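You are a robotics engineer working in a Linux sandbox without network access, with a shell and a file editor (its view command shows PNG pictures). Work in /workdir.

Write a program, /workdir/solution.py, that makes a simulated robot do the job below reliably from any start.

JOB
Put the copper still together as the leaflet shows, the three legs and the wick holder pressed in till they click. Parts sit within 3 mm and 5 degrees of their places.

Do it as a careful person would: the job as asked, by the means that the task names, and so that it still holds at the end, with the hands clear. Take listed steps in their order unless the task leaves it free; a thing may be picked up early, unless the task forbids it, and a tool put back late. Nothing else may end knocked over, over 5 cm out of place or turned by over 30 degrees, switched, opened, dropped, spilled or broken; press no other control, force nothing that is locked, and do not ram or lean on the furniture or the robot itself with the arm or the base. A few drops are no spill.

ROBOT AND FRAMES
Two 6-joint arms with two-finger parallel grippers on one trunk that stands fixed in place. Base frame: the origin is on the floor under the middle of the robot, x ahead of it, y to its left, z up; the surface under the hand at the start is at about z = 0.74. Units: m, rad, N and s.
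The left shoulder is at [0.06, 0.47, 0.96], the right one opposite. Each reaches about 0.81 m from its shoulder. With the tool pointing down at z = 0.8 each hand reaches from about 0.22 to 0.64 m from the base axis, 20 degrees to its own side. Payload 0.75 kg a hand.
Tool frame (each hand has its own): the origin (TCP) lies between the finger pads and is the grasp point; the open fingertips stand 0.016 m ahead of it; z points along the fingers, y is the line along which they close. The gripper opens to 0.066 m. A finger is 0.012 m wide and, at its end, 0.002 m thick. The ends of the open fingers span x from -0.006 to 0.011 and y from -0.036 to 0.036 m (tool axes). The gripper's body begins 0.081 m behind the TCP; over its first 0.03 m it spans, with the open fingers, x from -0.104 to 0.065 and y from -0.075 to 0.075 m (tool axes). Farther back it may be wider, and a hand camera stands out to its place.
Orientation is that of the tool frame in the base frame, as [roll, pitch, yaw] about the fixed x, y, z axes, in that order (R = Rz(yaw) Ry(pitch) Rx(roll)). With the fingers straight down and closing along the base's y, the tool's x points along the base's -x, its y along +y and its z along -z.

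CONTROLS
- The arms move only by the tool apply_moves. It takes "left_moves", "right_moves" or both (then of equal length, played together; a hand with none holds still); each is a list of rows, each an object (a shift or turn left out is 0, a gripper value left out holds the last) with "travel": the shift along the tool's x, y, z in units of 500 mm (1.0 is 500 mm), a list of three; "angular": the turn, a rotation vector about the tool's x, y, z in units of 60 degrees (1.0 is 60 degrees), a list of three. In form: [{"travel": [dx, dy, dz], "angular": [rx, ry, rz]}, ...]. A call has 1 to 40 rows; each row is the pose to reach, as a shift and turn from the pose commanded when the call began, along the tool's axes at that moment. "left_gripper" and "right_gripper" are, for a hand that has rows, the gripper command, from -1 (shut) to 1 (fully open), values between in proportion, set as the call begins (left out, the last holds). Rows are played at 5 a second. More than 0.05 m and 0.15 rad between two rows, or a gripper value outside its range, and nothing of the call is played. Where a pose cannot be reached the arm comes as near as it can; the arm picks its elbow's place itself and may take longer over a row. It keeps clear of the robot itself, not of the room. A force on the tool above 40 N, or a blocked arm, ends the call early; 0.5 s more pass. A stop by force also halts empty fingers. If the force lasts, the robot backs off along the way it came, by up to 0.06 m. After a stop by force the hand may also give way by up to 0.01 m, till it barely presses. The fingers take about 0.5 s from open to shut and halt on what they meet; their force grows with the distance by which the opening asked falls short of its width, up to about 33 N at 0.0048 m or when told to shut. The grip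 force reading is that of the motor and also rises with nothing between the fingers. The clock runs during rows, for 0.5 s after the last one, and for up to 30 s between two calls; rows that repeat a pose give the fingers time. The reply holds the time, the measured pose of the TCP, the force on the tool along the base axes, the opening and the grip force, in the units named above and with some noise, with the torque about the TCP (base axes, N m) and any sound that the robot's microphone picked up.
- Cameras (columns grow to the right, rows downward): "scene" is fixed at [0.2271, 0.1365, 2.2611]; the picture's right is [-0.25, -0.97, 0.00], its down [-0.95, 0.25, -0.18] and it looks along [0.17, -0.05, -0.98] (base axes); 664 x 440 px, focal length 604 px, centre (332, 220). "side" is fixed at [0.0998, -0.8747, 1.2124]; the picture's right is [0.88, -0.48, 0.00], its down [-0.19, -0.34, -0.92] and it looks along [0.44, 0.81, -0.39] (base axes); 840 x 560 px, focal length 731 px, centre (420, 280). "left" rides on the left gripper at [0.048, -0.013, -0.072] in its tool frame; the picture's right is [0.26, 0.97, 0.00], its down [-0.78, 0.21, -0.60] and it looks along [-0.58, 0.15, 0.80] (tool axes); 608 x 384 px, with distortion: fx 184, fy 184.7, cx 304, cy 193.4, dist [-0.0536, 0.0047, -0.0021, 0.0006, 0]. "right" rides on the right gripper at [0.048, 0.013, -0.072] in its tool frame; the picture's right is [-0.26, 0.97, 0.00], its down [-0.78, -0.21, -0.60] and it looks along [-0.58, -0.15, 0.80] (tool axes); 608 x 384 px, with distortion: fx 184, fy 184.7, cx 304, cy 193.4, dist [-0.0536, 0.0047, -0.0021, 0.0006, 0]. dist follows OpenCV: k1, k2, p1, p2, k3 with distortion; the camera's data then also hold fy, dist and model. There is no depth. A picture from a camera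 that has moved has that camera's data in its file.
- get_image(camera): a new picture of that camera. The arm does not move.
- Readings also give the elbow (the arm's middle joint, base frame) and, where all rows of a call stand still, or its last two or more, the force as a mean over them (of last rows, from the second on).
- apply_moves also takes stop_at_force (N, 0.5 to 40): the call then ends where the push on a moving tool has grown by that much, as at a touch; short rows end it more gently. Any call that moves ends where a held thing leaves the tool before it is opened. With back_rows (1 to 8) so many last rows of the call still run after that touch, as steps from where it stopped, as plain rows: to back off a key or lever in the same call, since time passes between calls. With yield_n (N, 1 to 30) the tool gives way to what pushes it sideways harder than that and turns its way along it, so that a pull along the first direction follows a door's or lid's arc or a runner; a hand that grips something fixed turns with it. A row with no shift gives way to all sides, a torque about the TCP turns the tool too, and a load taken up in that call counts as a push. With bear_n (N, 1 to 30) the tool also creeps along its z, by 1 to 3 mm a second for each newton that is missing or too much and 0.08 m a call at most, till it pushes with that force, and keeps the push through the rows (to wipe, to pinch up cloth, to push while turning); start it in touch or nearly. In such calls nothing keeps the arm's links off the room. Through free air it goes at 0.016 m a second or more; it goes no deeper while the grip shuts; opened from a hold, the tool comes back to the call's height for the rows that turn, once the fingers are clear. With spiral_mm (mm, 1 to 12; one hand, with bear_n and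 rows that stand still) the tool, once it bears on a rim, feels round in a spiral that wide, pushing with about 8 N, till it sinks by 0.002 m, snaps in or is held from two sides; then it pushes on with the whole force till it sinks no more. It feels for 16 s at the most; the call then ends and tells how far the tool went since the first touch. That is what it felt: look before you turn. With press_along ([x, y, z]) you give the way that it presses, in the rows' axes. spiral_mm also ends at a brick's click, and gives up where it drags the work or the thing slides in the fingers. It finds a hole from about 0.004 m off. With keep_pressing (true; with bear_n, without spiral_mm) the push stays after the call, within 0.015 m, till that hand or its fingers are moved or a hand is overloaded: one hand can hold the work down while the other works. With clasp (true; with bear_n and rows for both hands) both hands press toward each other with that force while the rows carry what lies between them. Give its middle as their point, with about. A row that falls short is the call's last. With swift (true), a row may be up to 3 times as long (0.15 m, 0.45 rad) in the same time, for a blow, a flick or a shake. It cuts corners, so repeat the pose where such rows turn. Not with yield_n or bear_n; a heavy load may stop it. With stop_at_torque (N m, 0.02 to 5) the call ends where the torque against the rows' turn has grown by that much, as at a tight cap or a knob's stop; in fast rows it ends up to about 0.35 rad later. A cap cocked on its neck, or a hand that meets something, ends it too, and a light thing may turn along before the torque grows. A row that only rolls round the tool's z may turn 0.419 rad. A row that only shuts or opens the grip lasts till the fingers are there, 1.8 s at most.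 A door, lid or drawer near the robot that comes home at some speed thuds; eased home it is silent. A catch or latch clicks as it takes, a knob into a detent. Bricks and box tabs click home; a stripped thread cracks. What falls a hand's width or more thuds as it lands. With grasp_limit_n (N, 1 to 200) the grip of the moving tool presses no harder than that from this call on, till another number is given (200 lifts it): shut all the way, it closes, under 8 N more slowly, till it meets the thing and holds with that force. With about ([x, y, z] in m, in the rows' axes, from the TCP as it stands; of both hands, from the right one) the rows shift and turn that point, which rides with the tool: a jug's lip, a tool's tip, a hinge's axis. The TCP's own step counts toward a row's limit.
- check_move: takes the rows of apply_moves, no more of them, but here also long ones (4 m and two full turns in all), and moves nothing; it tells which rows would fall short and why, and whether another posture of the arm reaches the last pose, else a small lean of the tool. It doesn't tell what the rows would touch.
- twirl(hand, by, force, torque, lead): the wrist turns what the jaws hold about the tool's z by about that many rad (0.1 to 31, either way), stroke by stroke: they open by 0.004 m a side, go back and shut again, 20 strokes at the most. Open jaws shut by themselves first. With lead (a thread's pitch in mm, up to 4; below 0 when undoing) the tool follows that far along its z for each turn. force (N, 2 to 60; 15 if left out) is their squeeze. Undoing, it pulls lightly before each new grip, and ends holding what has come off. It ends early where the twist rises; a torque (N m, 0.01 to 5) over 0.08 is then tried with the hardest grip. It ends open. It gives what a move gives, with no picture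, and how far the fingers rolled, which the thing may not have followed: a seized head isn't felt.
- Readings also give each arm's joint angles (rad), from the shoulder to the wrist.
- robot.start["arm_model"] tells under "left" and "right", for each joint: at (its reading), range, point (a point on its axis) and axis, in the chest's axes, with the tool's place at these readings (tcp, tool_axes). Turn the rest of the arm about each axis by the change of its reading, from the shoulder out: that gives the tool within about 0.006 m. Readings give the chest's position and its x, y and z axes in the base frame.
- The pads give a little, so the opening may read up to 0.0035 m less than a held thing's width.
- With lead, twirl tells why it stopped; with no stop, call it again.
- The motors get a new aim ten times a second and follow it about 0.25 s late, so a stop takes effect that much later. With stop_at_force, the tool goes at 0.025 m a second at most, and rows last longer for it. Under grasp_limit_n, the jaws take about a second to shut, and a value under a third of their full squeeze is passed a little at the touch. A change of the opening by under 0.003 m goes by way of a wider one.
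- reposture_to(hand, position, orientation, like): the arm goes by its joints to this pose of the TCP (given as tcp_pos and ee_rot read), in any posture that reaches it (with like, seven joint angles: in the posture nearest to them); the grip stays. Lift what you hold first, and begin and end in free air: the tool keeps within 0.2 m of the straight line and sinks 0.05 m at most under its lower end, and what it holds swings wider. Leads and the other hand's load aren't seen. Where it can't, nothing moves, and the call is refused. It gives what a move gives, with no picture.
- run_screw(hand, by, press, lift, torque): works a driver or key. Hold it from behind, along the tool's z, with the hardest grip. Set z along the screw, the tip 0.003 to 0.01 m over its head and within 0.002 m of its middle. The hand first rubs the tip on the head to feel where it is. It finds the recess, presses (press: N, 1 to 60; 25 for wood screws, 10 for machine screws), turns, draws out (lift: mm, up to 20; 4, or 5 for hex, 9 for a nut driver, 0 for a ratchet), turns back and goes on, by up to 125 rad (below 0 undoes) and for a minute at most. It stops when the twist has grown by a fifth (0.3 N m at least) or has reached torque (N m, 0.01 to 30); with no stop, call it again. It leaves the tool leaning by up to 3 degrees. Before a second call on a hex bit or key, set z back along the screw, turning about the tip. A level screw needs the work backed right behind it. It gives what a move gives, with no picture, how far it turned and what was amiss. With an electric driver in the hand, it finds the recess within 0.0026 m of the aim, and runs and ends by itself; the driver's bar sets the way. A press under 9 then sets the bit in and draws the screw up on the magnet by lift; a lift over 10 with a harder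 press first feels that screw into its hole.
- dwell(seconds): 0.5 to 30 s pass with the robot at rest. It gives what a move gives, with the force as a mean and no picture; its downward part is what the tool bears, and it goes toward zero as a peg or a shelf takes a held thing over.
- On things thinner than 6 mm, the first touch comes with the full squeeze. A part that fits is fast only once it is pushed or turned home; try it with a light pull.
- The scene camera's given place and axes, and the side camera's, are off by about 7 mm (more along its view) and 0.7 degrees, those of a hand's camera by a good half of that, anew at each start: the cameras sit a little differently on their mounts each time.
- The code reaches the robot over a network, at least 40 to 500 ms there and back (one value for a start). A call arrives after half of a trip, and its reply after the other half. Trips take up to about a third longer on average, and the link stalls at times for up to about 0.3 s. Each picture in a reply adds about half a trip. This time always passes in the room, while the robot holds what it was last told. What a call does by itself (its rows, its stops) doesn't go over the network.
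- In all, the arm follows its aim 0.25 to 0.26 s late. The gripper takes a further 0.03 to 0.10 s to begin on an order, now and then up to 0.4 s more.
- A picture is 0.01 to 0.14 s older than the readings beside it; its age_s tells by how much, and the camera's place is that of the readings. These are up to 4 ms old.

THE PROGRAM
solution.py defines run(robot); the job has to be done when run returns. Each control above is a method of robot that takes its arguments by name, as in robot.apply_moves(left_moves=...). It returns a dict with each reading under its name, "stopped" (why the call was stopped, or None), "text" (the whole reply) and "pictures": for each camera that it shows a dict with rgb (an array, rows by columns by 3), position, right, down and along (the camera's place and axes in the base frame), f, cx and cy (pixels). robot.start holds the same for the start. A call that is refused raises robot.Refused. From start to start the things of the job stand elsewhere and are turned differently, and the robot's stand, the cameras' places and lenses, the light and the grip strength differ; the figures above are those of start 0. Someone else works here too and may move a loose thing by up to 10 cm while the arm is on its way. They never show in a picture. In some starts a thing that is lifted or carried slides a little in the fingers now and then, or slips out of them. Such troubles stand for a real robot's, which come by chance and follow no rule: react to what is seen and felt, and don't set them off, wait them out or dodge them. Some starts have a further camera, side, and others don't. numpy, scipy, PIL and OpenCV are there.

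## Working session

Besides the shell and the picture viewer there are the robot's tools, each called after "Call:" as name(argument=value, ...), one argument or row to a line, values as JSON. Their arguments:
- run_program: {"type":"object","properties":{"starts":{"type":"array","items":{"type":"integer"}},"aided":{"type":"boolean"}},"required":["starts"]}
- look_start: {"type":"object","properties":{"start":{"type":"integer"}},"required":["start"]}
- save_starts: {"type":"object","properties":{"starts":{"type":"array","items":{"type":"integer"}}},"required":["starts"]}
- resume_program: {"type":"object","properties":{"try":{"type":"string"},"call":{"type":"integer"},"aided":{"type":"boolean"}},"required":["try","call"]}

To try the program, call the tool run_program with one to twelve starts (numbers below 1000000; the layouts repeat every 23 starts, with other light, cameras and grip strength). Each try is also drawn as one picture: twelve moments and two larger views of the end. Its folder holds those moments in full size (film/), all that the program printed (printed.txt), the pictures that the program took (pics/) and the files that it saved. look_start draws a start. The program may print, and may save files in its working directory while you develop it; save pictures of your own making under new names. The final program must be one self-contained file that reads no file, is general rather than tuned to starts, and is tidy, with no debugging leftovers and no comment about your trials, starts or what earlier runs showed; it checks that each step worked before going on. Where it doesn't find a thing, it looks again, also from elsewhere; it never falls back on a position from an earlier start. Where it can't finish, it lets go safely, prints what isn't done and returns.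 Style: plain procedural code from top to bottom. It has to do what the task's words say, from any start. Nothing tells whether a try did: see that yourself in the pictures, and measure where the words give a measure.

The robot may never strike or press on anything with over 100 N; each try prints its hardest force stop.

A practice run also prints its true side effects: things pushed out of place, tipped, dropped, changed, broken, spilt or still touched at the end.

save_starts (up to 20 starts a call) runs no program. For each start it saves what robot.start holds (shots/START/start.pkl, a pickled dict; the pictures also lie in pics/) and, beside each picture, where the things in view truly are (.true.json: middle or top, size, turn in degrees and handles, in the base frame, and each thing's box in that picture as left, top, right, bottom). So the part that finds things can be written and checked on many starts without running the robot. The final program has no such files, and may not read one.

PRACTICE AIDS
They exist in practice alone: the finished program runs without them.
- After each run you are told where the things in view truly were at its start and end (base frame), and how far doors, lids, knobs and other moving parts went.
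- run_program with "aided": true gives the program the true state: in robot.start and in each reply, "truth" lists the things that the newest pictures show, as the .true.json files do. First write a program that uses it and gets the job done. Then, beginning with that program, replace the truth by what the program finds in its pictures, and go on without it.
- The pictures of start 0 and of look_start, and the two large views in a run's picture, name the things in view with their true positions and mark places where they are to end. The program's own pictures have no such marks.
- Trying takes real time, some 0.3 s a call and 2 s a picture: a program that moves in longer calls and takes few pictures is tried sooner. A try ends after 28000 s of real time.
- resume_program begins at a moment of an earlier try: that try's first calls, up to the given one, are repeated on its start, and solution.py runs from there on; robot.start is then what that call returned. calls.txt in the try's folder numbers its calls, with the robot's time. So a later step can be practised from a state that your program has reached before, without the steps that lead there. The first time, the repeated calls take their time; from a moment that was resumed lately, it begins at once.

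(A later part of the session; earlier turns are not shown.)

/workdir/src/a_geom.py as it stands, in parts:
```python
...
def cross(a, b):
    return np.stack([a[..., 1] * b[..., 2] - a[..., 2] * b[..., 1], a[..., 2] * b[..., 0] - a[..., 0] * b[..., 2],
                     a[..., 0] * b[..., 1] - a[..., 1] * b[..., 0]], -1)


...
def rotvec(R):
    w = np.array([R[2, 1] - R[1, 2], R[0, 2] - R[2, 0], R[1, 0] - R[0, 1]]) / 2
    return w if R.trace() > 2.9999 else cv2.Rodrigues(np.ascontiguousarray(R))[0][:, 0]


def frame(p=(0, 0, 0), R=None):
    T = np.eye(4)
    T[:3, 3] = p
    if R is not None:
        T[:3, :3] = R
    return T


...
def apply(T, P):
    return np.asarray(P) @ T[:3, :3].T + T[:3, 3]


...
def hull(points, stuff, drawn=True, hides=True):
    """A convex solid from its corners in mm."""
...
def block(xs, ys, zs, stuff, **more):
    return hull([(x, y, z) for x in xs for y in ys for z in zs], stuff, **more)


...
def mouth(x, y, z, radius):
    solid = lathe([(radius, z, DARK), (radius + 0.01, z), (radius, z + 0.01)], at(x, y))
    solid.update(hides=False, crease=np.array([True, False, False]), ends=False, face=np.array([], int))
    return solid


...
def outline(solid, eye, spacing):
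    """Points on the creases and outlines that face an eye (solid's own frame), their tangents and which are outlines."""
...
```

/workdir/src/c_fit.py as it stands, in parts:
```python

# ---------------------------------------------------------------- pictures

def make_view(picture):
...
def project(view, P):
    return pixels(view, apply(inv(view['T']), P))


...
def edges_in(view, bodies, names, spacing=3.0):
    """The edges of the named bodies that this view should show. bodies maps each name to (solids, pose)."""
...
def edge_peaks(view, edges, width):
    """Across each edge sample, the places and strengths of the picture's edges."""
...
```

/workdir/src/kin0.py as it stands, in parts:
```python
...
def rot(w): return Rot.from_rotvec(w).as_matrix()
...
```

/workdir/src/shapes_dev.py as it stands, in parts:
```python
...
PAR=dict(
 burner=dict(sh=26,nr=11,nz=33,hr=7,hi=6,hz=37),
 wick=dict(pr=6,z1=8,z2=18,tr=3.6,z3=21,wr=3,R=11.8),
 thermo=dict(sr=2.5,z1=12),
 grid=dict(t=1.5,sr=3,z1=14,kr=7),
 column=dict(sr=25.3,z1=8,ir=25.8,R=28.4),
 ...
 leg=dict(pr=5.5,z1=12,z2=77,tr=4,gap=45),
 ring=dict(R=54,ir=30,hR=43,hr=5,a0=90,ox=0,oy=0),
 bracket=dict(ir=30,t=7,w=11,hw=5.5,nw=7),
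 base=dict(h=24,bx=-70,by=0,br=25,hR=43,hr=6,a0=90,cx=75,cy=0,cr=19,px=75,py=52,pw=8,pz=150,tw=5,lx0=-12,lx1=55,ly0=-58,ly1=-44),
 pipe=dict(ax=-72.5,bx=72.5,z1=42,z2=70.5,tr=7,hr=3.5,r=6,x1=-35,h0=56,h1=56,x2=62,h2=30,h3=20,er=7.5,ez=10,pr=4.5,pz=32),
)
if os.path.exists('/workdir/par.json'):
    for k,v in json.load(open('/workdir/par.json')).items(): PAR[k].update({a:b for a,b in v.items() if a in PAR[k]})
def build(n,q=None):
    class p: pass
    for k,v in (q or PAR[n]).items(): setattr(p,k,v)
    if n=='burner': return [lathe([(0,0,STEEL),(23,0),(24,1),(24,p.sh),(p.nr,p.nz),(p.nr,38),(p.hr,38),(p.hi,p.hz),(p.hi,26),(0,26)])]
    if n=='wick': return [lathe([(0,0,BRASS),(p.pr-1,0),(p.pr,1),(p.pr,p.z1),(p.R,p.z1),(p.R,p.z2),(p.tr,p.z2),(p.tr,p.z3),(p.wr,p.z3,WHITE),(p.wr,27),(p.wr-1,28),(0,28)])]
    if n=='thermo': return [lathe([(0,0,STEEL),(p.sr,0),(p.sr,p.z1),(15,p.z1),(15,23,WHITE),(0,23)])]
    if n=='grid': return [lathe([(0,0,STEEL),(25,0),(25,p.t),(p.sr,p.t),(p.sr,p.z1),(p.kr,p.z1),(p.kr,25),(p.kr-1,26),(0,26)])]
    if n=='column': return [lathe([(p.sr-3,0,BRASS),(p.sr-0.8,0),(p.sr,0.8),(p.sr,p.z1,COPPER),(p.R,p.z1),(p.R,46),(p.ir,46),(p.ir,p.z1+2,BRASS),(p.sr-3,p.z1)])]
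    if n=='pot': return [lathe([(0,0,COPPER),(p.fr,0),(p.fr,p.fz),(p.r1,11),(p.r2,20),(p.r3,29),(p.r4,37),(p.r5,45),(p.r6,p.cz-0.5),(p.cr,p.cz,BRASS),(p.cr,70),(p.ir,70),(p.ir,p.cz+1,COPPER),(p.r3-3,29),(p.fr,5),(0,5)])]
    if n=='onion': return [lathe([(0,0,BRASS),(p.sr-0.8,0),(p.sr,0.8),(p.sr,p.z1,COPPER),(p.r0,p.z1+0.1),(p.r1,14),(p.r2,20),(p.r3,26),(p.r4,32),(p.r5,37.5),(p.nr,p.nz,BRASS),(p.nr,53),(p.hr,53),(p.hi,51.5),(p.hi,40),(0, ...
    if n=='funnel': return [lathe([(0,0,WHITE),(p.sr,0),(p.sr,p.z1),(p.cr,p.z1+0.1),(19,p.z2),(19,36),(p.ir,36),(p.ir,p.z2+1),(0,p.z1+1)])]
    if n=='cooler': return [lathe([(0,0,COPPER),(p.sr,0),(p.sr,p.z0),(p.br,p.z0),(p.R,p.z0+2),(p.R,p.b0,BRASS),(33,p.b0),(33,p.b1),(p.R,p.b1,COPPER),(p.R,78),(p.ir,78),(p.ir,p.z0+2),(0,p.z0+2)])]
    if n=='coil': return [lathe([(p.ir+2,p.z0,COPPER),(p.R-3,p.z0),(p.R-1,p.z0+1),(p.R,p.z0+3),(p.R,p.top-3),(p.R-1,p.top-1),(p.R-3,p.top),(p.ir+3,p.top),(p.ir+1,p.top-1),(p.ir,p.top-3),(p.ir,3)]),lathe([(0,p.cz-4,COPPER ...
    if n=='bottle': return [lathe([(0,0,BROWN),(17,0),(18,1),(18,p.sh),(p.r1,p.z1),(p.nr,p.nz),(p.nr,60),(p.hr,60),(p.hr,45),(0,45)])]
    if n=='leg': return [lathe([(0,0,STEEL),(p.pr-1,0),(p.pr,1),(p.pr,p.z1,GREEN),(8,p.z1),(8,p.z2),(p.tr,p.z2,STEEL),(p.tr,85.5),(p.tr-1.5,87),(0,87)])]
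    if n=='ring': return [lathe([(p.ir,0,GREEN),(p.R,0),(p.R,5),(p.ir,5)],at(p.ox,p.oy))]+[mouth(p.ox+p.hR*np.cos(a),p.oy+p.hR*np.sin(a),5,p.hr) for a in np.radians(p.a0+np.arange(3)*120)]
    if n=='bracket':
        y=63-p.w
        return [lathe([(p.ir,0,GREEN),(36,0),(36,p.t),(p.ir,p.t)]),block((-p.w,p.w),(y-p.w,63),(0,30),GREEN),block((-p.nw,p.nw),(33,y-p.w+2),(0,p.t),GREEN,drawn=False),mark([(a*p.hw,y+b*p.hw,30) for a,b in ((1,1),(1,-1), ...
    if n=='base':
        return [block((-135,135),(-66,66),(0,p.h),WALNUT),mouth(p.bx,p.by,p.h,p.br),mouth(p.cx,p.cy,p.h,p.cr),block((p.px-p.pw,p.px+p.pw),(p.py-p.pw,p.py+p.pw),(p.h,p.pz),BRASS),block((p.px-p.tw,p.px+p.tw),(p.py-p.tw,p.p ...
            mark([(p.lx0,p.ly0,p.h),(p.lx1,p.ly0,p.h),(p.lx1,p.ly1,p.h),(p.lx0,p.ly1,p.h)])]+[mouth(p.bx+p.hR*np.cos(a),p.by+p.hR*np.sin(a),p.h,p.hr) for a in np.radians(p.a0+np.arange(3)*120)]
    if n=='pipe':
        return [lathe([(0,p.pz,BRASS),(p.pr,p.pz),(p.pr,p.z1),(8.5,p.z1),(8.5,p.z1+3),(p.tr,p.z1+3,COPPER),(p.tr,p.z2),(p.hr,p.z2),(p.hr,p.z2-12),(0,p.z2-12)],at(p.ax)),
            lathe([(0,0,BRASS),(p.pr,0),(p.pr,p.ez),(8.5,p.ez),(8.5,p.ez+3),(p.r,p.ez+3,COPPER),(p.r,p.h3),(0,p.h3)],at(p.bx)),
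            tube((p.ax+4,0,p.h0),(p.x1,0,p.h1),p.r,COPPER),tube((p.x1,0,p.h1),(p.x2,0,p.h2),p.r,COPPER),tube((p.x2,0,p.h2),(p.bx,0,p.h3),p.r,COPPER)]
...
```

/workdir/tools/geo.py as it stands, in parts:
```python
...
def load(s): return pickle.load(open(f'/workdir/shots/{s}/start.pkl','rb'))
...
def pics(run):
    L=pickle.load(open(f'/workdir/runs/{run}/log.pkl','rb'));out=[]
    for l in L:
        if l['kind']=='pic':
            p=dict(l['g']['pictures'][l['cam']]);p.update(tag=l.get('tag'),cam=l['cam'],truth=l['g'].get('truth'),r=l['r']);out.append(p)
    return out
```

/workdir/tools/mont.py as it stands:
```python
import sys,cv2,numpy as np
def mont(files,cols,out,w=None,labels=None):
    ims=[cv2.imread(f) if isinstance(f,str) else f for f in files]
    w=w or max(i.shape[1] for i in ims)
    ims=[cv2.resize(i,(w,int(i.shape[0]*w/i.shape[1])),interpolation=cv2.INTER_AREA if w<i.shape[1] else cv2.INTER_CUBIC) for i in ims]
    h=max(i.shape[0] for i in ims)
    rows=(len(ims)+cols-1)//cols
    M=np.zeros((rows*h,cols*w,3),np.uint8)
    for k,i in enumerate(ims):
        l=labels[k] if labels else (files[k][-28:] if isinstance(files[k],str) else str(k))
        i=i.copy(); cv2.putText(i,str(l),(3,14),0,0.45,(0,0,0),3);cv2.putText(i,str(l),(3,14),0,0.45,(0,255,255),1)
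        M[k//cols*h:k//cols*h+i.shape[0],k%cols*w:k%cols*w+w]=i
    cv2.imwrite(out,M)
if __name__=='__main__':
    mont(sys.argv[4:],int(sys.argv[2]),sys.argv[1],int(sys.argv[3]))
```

View /workdir/v/a.png

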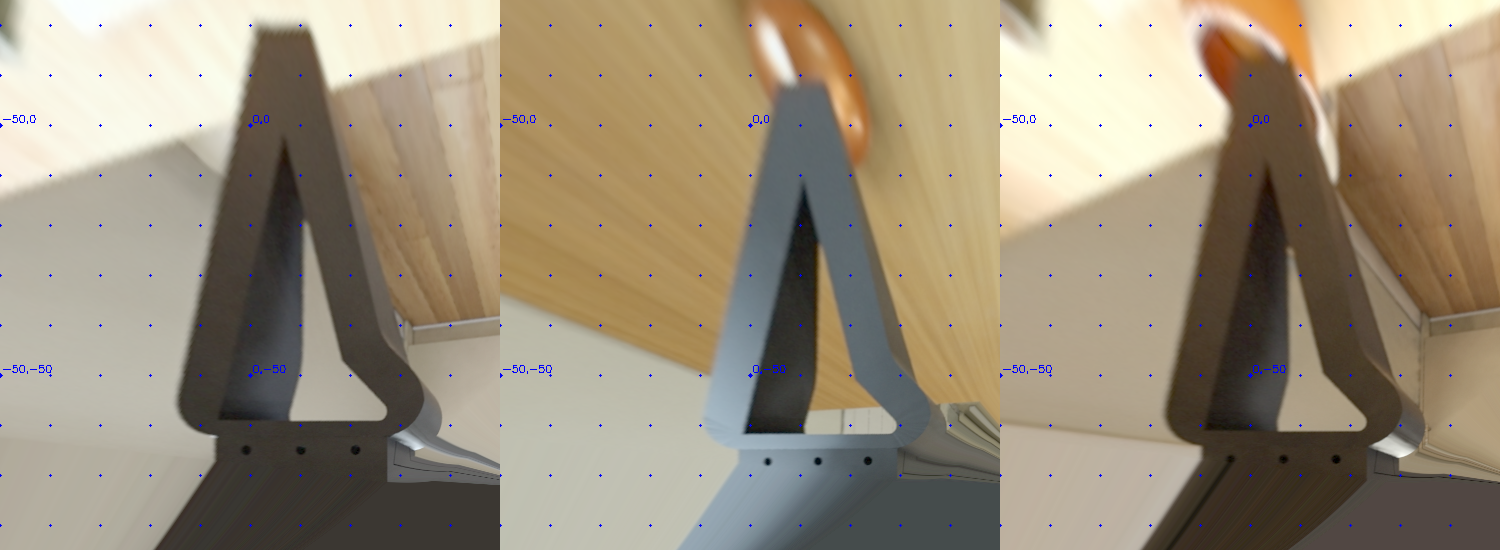

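```bash
cd /workdir; python3 - <<'E'
s=open('src/shapes_dev.py').read()
s=s.replace("ring=dict(R=54,ir=30,hR=43,hr=5,a0=90,ox=0,oy=0)","ring=dict(R=54,ir=32.5,hR=44,hr=4.6,a0=90,ox=0,oy=0)")
s=s.replace("base=dict(h=24,bx=-70,by=0,br=25,hR=43,hr=6,a0=90,cx=75,cy=0,cr=19,px=75,py=52,pw=8,pz=150,tw=5,lx0=-12,lx1=55,ly0=-58,ly1=-44)","base=dict(h=24,bx=-65,by=-3,br=24.7,hR=44,hr=6,a0=90,cx=80,cy=-3,cr=19,px=80,py=49,pw=8,pz=146,tw=5,lx0=-18,lx1=53,ly0=-59,ly1=-45)")
s=s.replace("pipe=dict(ax=-72.5,bx=72.5,z1=42,z2=70.5,tr=7,hr=3.5,r=6,x1=-35,h0=56,h1=56,x2=62,h2=30,h3=20,er=7.5,ez=10,pr=4.5,pz=32),","""pipe=dict(ax=-72.5,bx=72.5,z1=31,z2=70.5,tr=7,hr=3.5,r=5.4,x1=-35,h0=45,h1=52,x2=66,h2=36,h3=28,ez=10,pr=4.5,pz=21,cr=8.3,ct=2.5,er=6.5),
 ltray=dict(x0=-65,x1=185,y0=-67,y1=253,rx0=-50,rx1=166,ry0=200,ry1=230,rz=22,h1=93,h1r=6.5,h2=140,h2r=3,ra=26,rw=3,rl=52),
 rtray=dict(x0=-125,x1=125,y0=-290,y1=30,w=15,za=41.5,zb=21.5,cx=90,cy=-80,cw=23,cz=20,fx=82,fy=-190,fw=20,fz=20),
 finger=dict(tz=16,ta=-3.5,tb=8.5,ty=0,to=2,vx=2.5,vz=-5,ia=-16,ib=15,oa=-24,ob=23,iy=8,oy=22,kx=33,kz=-56,ky=27,ki=9,ra=-26,rz=-63,ry=10,ro=27),""")
s=s.replace("(8.5,p.z1),(8.5,p.z1+3),(p.tr,p.z1+3,COPPER)","(p.cr,p.z1),(p.cr,p.z1+p.ct),(p.tr,p.z1+p.ct,COPPER)").replace("(8.5,p.ez),(8.5,p.ez+3),(p.r,p.ez+3,COPPER),(p.r,p.h3),(0,p.h3)]","(p.cr,p.ez),(p.cr,p.ez+p.ct),(p.er,p.ez+p.ct,COPPER),(p.er,p.ez+9),(p.r,p.ez+11),(p.r,p.h3),(0,p.h3)]")
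s=s.replace("FULL={","""    if n=='ltray':
        return [block((p.x0,p.x1),(p.y0,p.y1),(0,8),PINE),block((p.rx0,p.rx1),(p.ry0,p.ry1),(8,p.rz),PINE),mouth(p.h1,215,p.rz,p.h1r),mouth(p.h2,215,p.rz,p.h2r)]+[block((-p.rl,p.rl),(y-p.rw,y+p.rw),(8,16.5),PINE) for y in (-p.ra,p.ra)]
    if n=='rtray':
        return [block((p.x0,p.x1),(p.y0,p.y1),(0,8),PINE)]+[block((x-w,x+w),(y-w,y+w),(8,z),PINE) for x,y,w,z in ((-72.5,0,p.w,p.za),(72.5,0,p.w,p.zb),(p.cx,p.cy,p.cw,p.cz),(p.fx,p.fy,p.fw,p.fz))]
    if n in ('finger','fingerB'):
        s=1 if n=='finger' else -1
        def pair(x,z):
            u=(p.tz-z)/(p.tz+45);return [(x,s*(p.ty+(p.iy-p.ty)*u),z),(x,s*(p.to+(p.oy-p.to)*u),z)]
        def H(pts,**k): return hull([q for x,z in pts for q in pair(x,z)],FINGER,**k)
        ex=lambda a,b,z: a+(b-a)*(p.tz-z)/(p.tz+45)
        return [H([(p.ta,p.tz),(p.tb,p.tz),(ex(p.tb,p.ob,p.vz),p.vz),(ex(p.ta,p.oa,p.vz),p.vz)]),
                H([(ex(p.ta,p.oa,p.vz),p.vz),(p.vx,p.vz),(p.ia,-45),(p.oa,-45)]),H([(ex(p.tb,p.ob,p.vz),p.vz),(p.vx,p.vz),(p.ib,-45),(p.ob,-45)]),
                H([(p.ib,-45),(p.ob,-45),(p.kx-3,-50),(p.kx,p.kz),(p.kx-3,p.rz),(p.kx-9,p.kz)],drawn=False),H([(p.ia,-45),(p.oa,-45),(p.ra,p.kz),(p.ra+4,p.rz),(p.ia-3,p.rz)],drawn=False),
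                block((p.ra+5,p.kx-7),(s*p.ry,s*p.ro),(-85,p.rz+3),FINGER,drawn=False)]
FULL={""")
s=s.replace("PAR[n]).items()","PAR[n.rstrip('B')]).items()")
open('src/shapes_dev.py','w').write(s)
E
cat > tools/ba.py <<'E'
from dev import *
from scipy.spatial import cKDTree
def raw_edges(solids,T,eye,sp):
    out=[]
    for s in solids:
        if s['drawn']:
            S=T@s['place'];p,t,_=outline(s,apply(inv(S),eye),sp);out.append((apply(S,p),t@S[:3,:3].T))
    return np.vstack([o[0] for o in out]),np.vstack([o[1] for o in out])
def ba(obs,poses,free,widths,psig=3.0,verbose=True,fixed=(),near=0.35):
    """obs: dict(view, cam=var, bodies={name:(shape,var,local)}, names); poses: var->dict(T,T0,sig6)"""
    pv=[k for k in poses];pi={k:6*i for i,k in enumerate(pv)};sp=[(n,k) for n in free for k in PAR[n] if (n,k) not in fixed];si={k:6*len(pv)+i for i,k in enumerate(sp)};N=6*len(pv)+len(sp)
    for width in widths:
        shapes={};pert={}
        def sh(n):
            if n not in shapes: shapes[n]=build(n)
            return shapes[n]
        data=[]
        for o in obs:
            v=dict(o['view'],T=poses[o['cam']]['T']);eye=v['T'][:3,3]
            B={k:(sh(n),poses[var]['T']@L) for k,(n,var,L) in o['bodies'].items()};order=list(B)
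            e=edges_in(v,B,o['names'])
            if len(e['P'])<10: continue
            P=e['P'];grad=np.stack([np.sum((project(v,P+1e-5*a)-e['uv'])*e['normal'],1) for a in np.eye(3)],1)*1e5
            cols={}
            def add(var,m,s):
                J=np.c_[grad,cross(P-poses[var]['T'][:3,3],grad)]*m[:,None]*s
                for j in range(6): cols[pi[var]+j]=cols.get(pi[var]+j,0)+J[:,j]
            add(o['cam'],np.ones(len(P)),-1)
            for i in np.unique(e['owner']):
                n,var,L=o['bodies'][order[i]];m=e['owner']==i;add(var,m*1.0,1);b=n.rstrip('B');T=B[order[i]][1]
                if b in free and m.sum()>15 and np.linalg.norm(P[m]-eye,axis=1).min()<near:
                    spc=0.0004 if b not in('base','ltray','rtray') else 0.0008
                    def disp(solids):
                        Q,t=raw_edges(solids,T,eye,spc);d,j=cKDTree(Q).query(P[m]);D=Q[j]-P[m];D-=t[j]*np.sum(D*t[j],1)[:,None];return np.where(d<0.0012,np.sum(D*grad[m],1),np.nan)
                    d0=disp(sh(n))
                    for k in PAR[b]:
                        if (b,k) in fixed: continue
                        if (n,k) not in pert: pert[n,k]=build(n,dict(PAR[b],**{k:PAR[b][k]+0.1}))
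                        c=np.zeros(len(P));c[m]=np.nan_to_num(disp(pert[n,k])-d0)/0.1;c[np.abs(c)>3*np.linalg.norm(grad,axis=1)*MM]=0;cols[si[b,k]]=cols.get(si[b,k],0)+c
            idx=np.array(list(cols));pl,st=edge_peaks(v,e,width)
            data.append((idx,np.array(list(cols.values())).T,pl,st,o,e['owner'],order))
        w0=np.r_[np.concatenate([1/np.array(poses[k]['sig'])**2 for k in pv]),np.full(len(sp),1/psig**2)]
        z0=np.r_[np.concatenate([np.r_[(poses[k]['T']-poses[k]['T0'])[:3,3],rotvec(poses[k]['T'][:3,:3]@poses[k]['T0'][:3,:3].T)] for k in pv]),np.zeros(len(sp))]
        dz=np.zeros(N)
        for sigma in np.geomspace(width/2.2,max(0.55,width/6),8):
            H=np.diag(w0);g=-w0*(z0+dz)
            for idx,J,pl,st,o,_,_ in data:
                miss=pl-(J@dz[idx])[:,None];like=st*np.exp(-0.5*(miss/sigma)**2);share=like/(like.sum(1,keepdims=True)+0.15);w=0.25/sigma**2
                H[np.ix_(idx,idx)]+=w*(J.T*share.sum(1))@J;g[idx]+=w*J.T@np.sum(share*miss,1)
            dz+=1.3*np.linalg.solve(H,g)
        for k in pv:
            d=dz[pi[k]:pi[k]+6];T=poses[k]['T'];poses[k]['T']=frame(T[:3,3]+d[:3],rot(d[3:])@T[:3,:3])
        for (n,k) in sp: PAR[n][k]=float(PAR[n][k]+np.clip(dz[si[n,k]],-1.5,1.5))
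        stat={}
        for idx,J,pl,st,o,own,order in data:
            hit=np.max(st*np.exp(-0.5*((pl-(J@dz[idx])[:,None])/0.8)**2),1);o['hit']=hit.mean()
            for i in np.unique(own): stat.setdefault(o['bodies'][order[i]][0],[]).append(hit[own==i])
        if verbose: print(width,{k:round(float(np.concatenate(v).mean()),2) for k,v in stat.items()},flush=True)
    sd=np.sqrt(np.diag(np.linalg.inv(H)))
    for n in free: print(n,' '.join(f"{k}={PAR[n][k]:.1f}"+(f"({sd[si[n,k]]:.1f})" if (n,k) in si and sd[si[n,k]]>0.15 else '') for k in PAR[n]))
def save(): json.dump(PAR,open('/workdir/par.json','w'))
MOUNT0={'left':frame([0.0483,-0.0131,-0.0727],rot([-0.5439,-0.4195,1.2639])),'right':frame([0.0483,0.0131,-0.0727],rot([-0.4485,-0.5863,1.758]))}
def var(T,st,sr): return dict(T=T.copy(),T0=T.copy(),sig=np.r_[np.ones(3)*st,np.ones(3)*sr])
E
cat > tools/m3.py <<'E'
from ba import *
obs=[];poses={'tool':var(EYE,1e-6,1e-6)}
def add(p,h,key,w):
    poses.setdefault(key,var(MOUNT0[h],0.0025,0.005))
    obs.append(dict(view=make_view(p),cam=key,bodies={'a':('finger','tool',at(0,w*500)),'b':('fingerB','tool',at(0,-w*500))},names=['a','b']))
for run in ('009_start6','009_start8','009_start34'):
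    for p in pics(run):
        if p['tag'].startswith('fingers'): add(p,p['cam'],(run,p['cam']),p['r'][p['cam']+'_opening'])
for s in range(int(sys.argv[1])):
    d=load(s)
    for h in ('left','right'): add(d['pictures'][h],h,(s,h),0.066)
ba(obs,poses,['finger'],eval(sys.argv[2]),fixed=[('finger',k) for k in ('kx','kz','ky','ki','ra','rz','ry','ro')]);save()
D=np.array([np.r_[(v['T']-v['T0'])[:3,3]*1e3*[1,1 if k[1]=='left' else -1,1],np.degrees(rotvec(v['T'][:3,:3]@v['T0'][:3,:3].T))] for k,v in poses.items() if k!='tool'])
print(D[:6],D.mean(0),D.std(0),np.array([o['hit'] for o in obs]))
ims=[]
for o in [obs[i] for i in (0,2,15,16,27,28)]:
    v=dict(o['view'],T=poses[o['cam']]['T']);B={k:([dict(s,drawn=True) for s in build(n)],L) for k,(n,_,L) in o['bodies'].items()}
    im=(255*(v['rgb'][...,::-1]/255)**0.55).astype(np.uint8)
    for u in edges_in(v,B,['a','b'],4)['uv']: cv2.circle(im,(int(u[0]*16),int(u[1]*16)),14,(0,0,255),-1,cv2.LINE_AA,4)
    ims.append(im[100:])
mont(ims,3,'v/a.png',608)
E
export OPENBLAS_NUM_THREADS=1; time python3 tools/m3.py 0 "(24,24,16,16,12,12,8,8,5,3)"
```

```text
24 {'finger': 0.25, 'fingerB': 0.21}
24 {'finger': 0.24, 'fingerB': 0.26}
16 {'finger': 0.27, 'fingerB': 0.32}
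16 {'finger': 0.26, 'fingerB': 0.32}
12 {'finger': 0.29, 'fingerB': 0.34}
12 {'finger': 0.29, 'fingerB': 0.34}
8 {'finger': 0.31, 'fingerB': 0.36}
8 {'finger': 0.3, 'fingerB': 0.33}
5 {'finger': 0.33, 'fingerB': 0.36}
3 {'finger': 0.33, 'fingerB': 0.36}
finger tz=22.2 ta=0.3(0.8) tb=10.6(0.8) ty=-0.3 to=-0.2 vx=4.1(0.8) vz=4.9 ia=-23.8(0.8) ib=14.2(0.8) oa=-23.8(0.8) ob=23.2(0.8) iy=6.3 oy=34.0 kx=33.0 kz=-56.0 ky=27.0 ki=9.0 ra=-26.0 rz=-63.0 ry=10.0 ro=27.0
[[-4.81  2.79  9.86 -0.07 -0.06 -0.21]
 [ 3.17 -0.44  1.36 -0.41  0.12 -0.09]
 [ 1.91 -3.84  1.69 -0.28 -0.37 -0.08]
 [-4.26 -0.64 11.59 -0.4   0.31  0.17]
 [ 0.14  2.14 11.8   0.22 -0.17 -0.06]
 [ 4.11  0.37  4.29 -0.66 -0.33 -0.05]] [ 0.04  0.06  6.77 -0.27 -0.08 -0.05] [3.46 2.15 4.46 0.28 0.24 0.11] [0.39 0.39 0.39 0.15 0.39 0.41 0.38 0.45 0.22 0.4  0.32 0.36 0.4  0.24 0.3  0.35 0.37 0.36 0.18 0.36 0.35 0.35 0.32 0.12 0.35 0.38 0.37 0.39 0.2  0.37]
real	0m23.284s
user	0m16.761s
sys	0m6.068s
```

View /workdir/v/a.png

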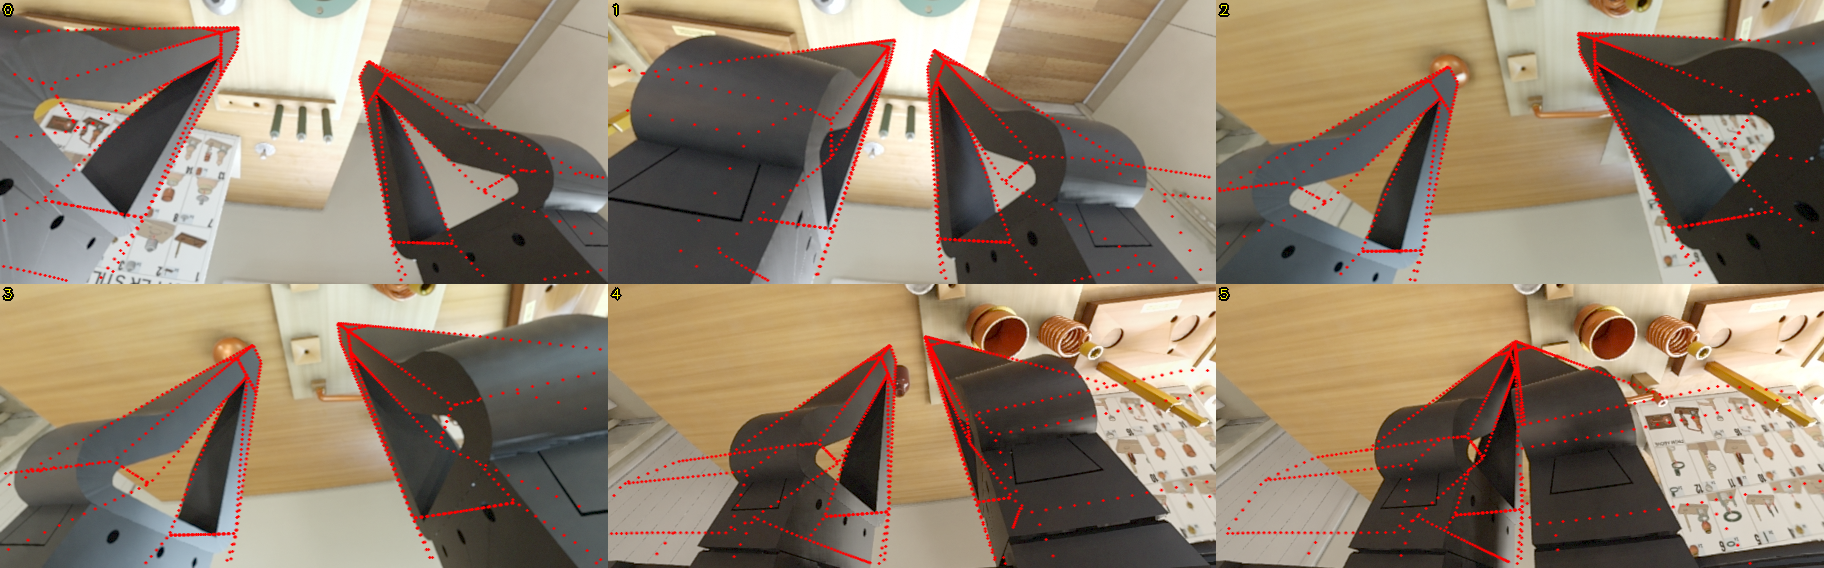

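```bash
cd /workdir; ls; ls src tools runs; wc -l src/*.py tools/*.py
```

```text
cams.pkl
par.json
pics
runs
shots
solution.py
src
start0
tools
v
runs:
002_start1
004_start0
005_start23
006_start2
006_start24
007_start27
007_start3
008_start27
009_start34
009_start6
009_start8

src:
a_geom.py
c_fit.py
exp1.py
exp2.py
exp3.py
exp4.py
exphead.py
kin0.py
shapes_dev.py

tools:
ba.py
dev.py
geo.py
j1.py
j2.py
m1.py
m2.py
m3.py
mont.py
truth.py
z1.py
  231 src/a_geom.py
  150 src/c_fit.py
   25 src/exp1.py
   72 src/exp2.py
   41 src/exp3.py
   25 src/exp4.py
   19 src/exphead.py
   36 src/kin0.py
   69 src/shapes_dev.py
   63 tools/ba.py
   25 tools/dev.py
   40 tools/geo.py
   18 tools/j1.py
   16 tools/j2.py
   18 tools/m1.py
   17 tools/m2.py
   21 tools/m3.py
   15 tools/mont.py
   17 tools/truth.py
   16 tools/z1.py
  934 total
```

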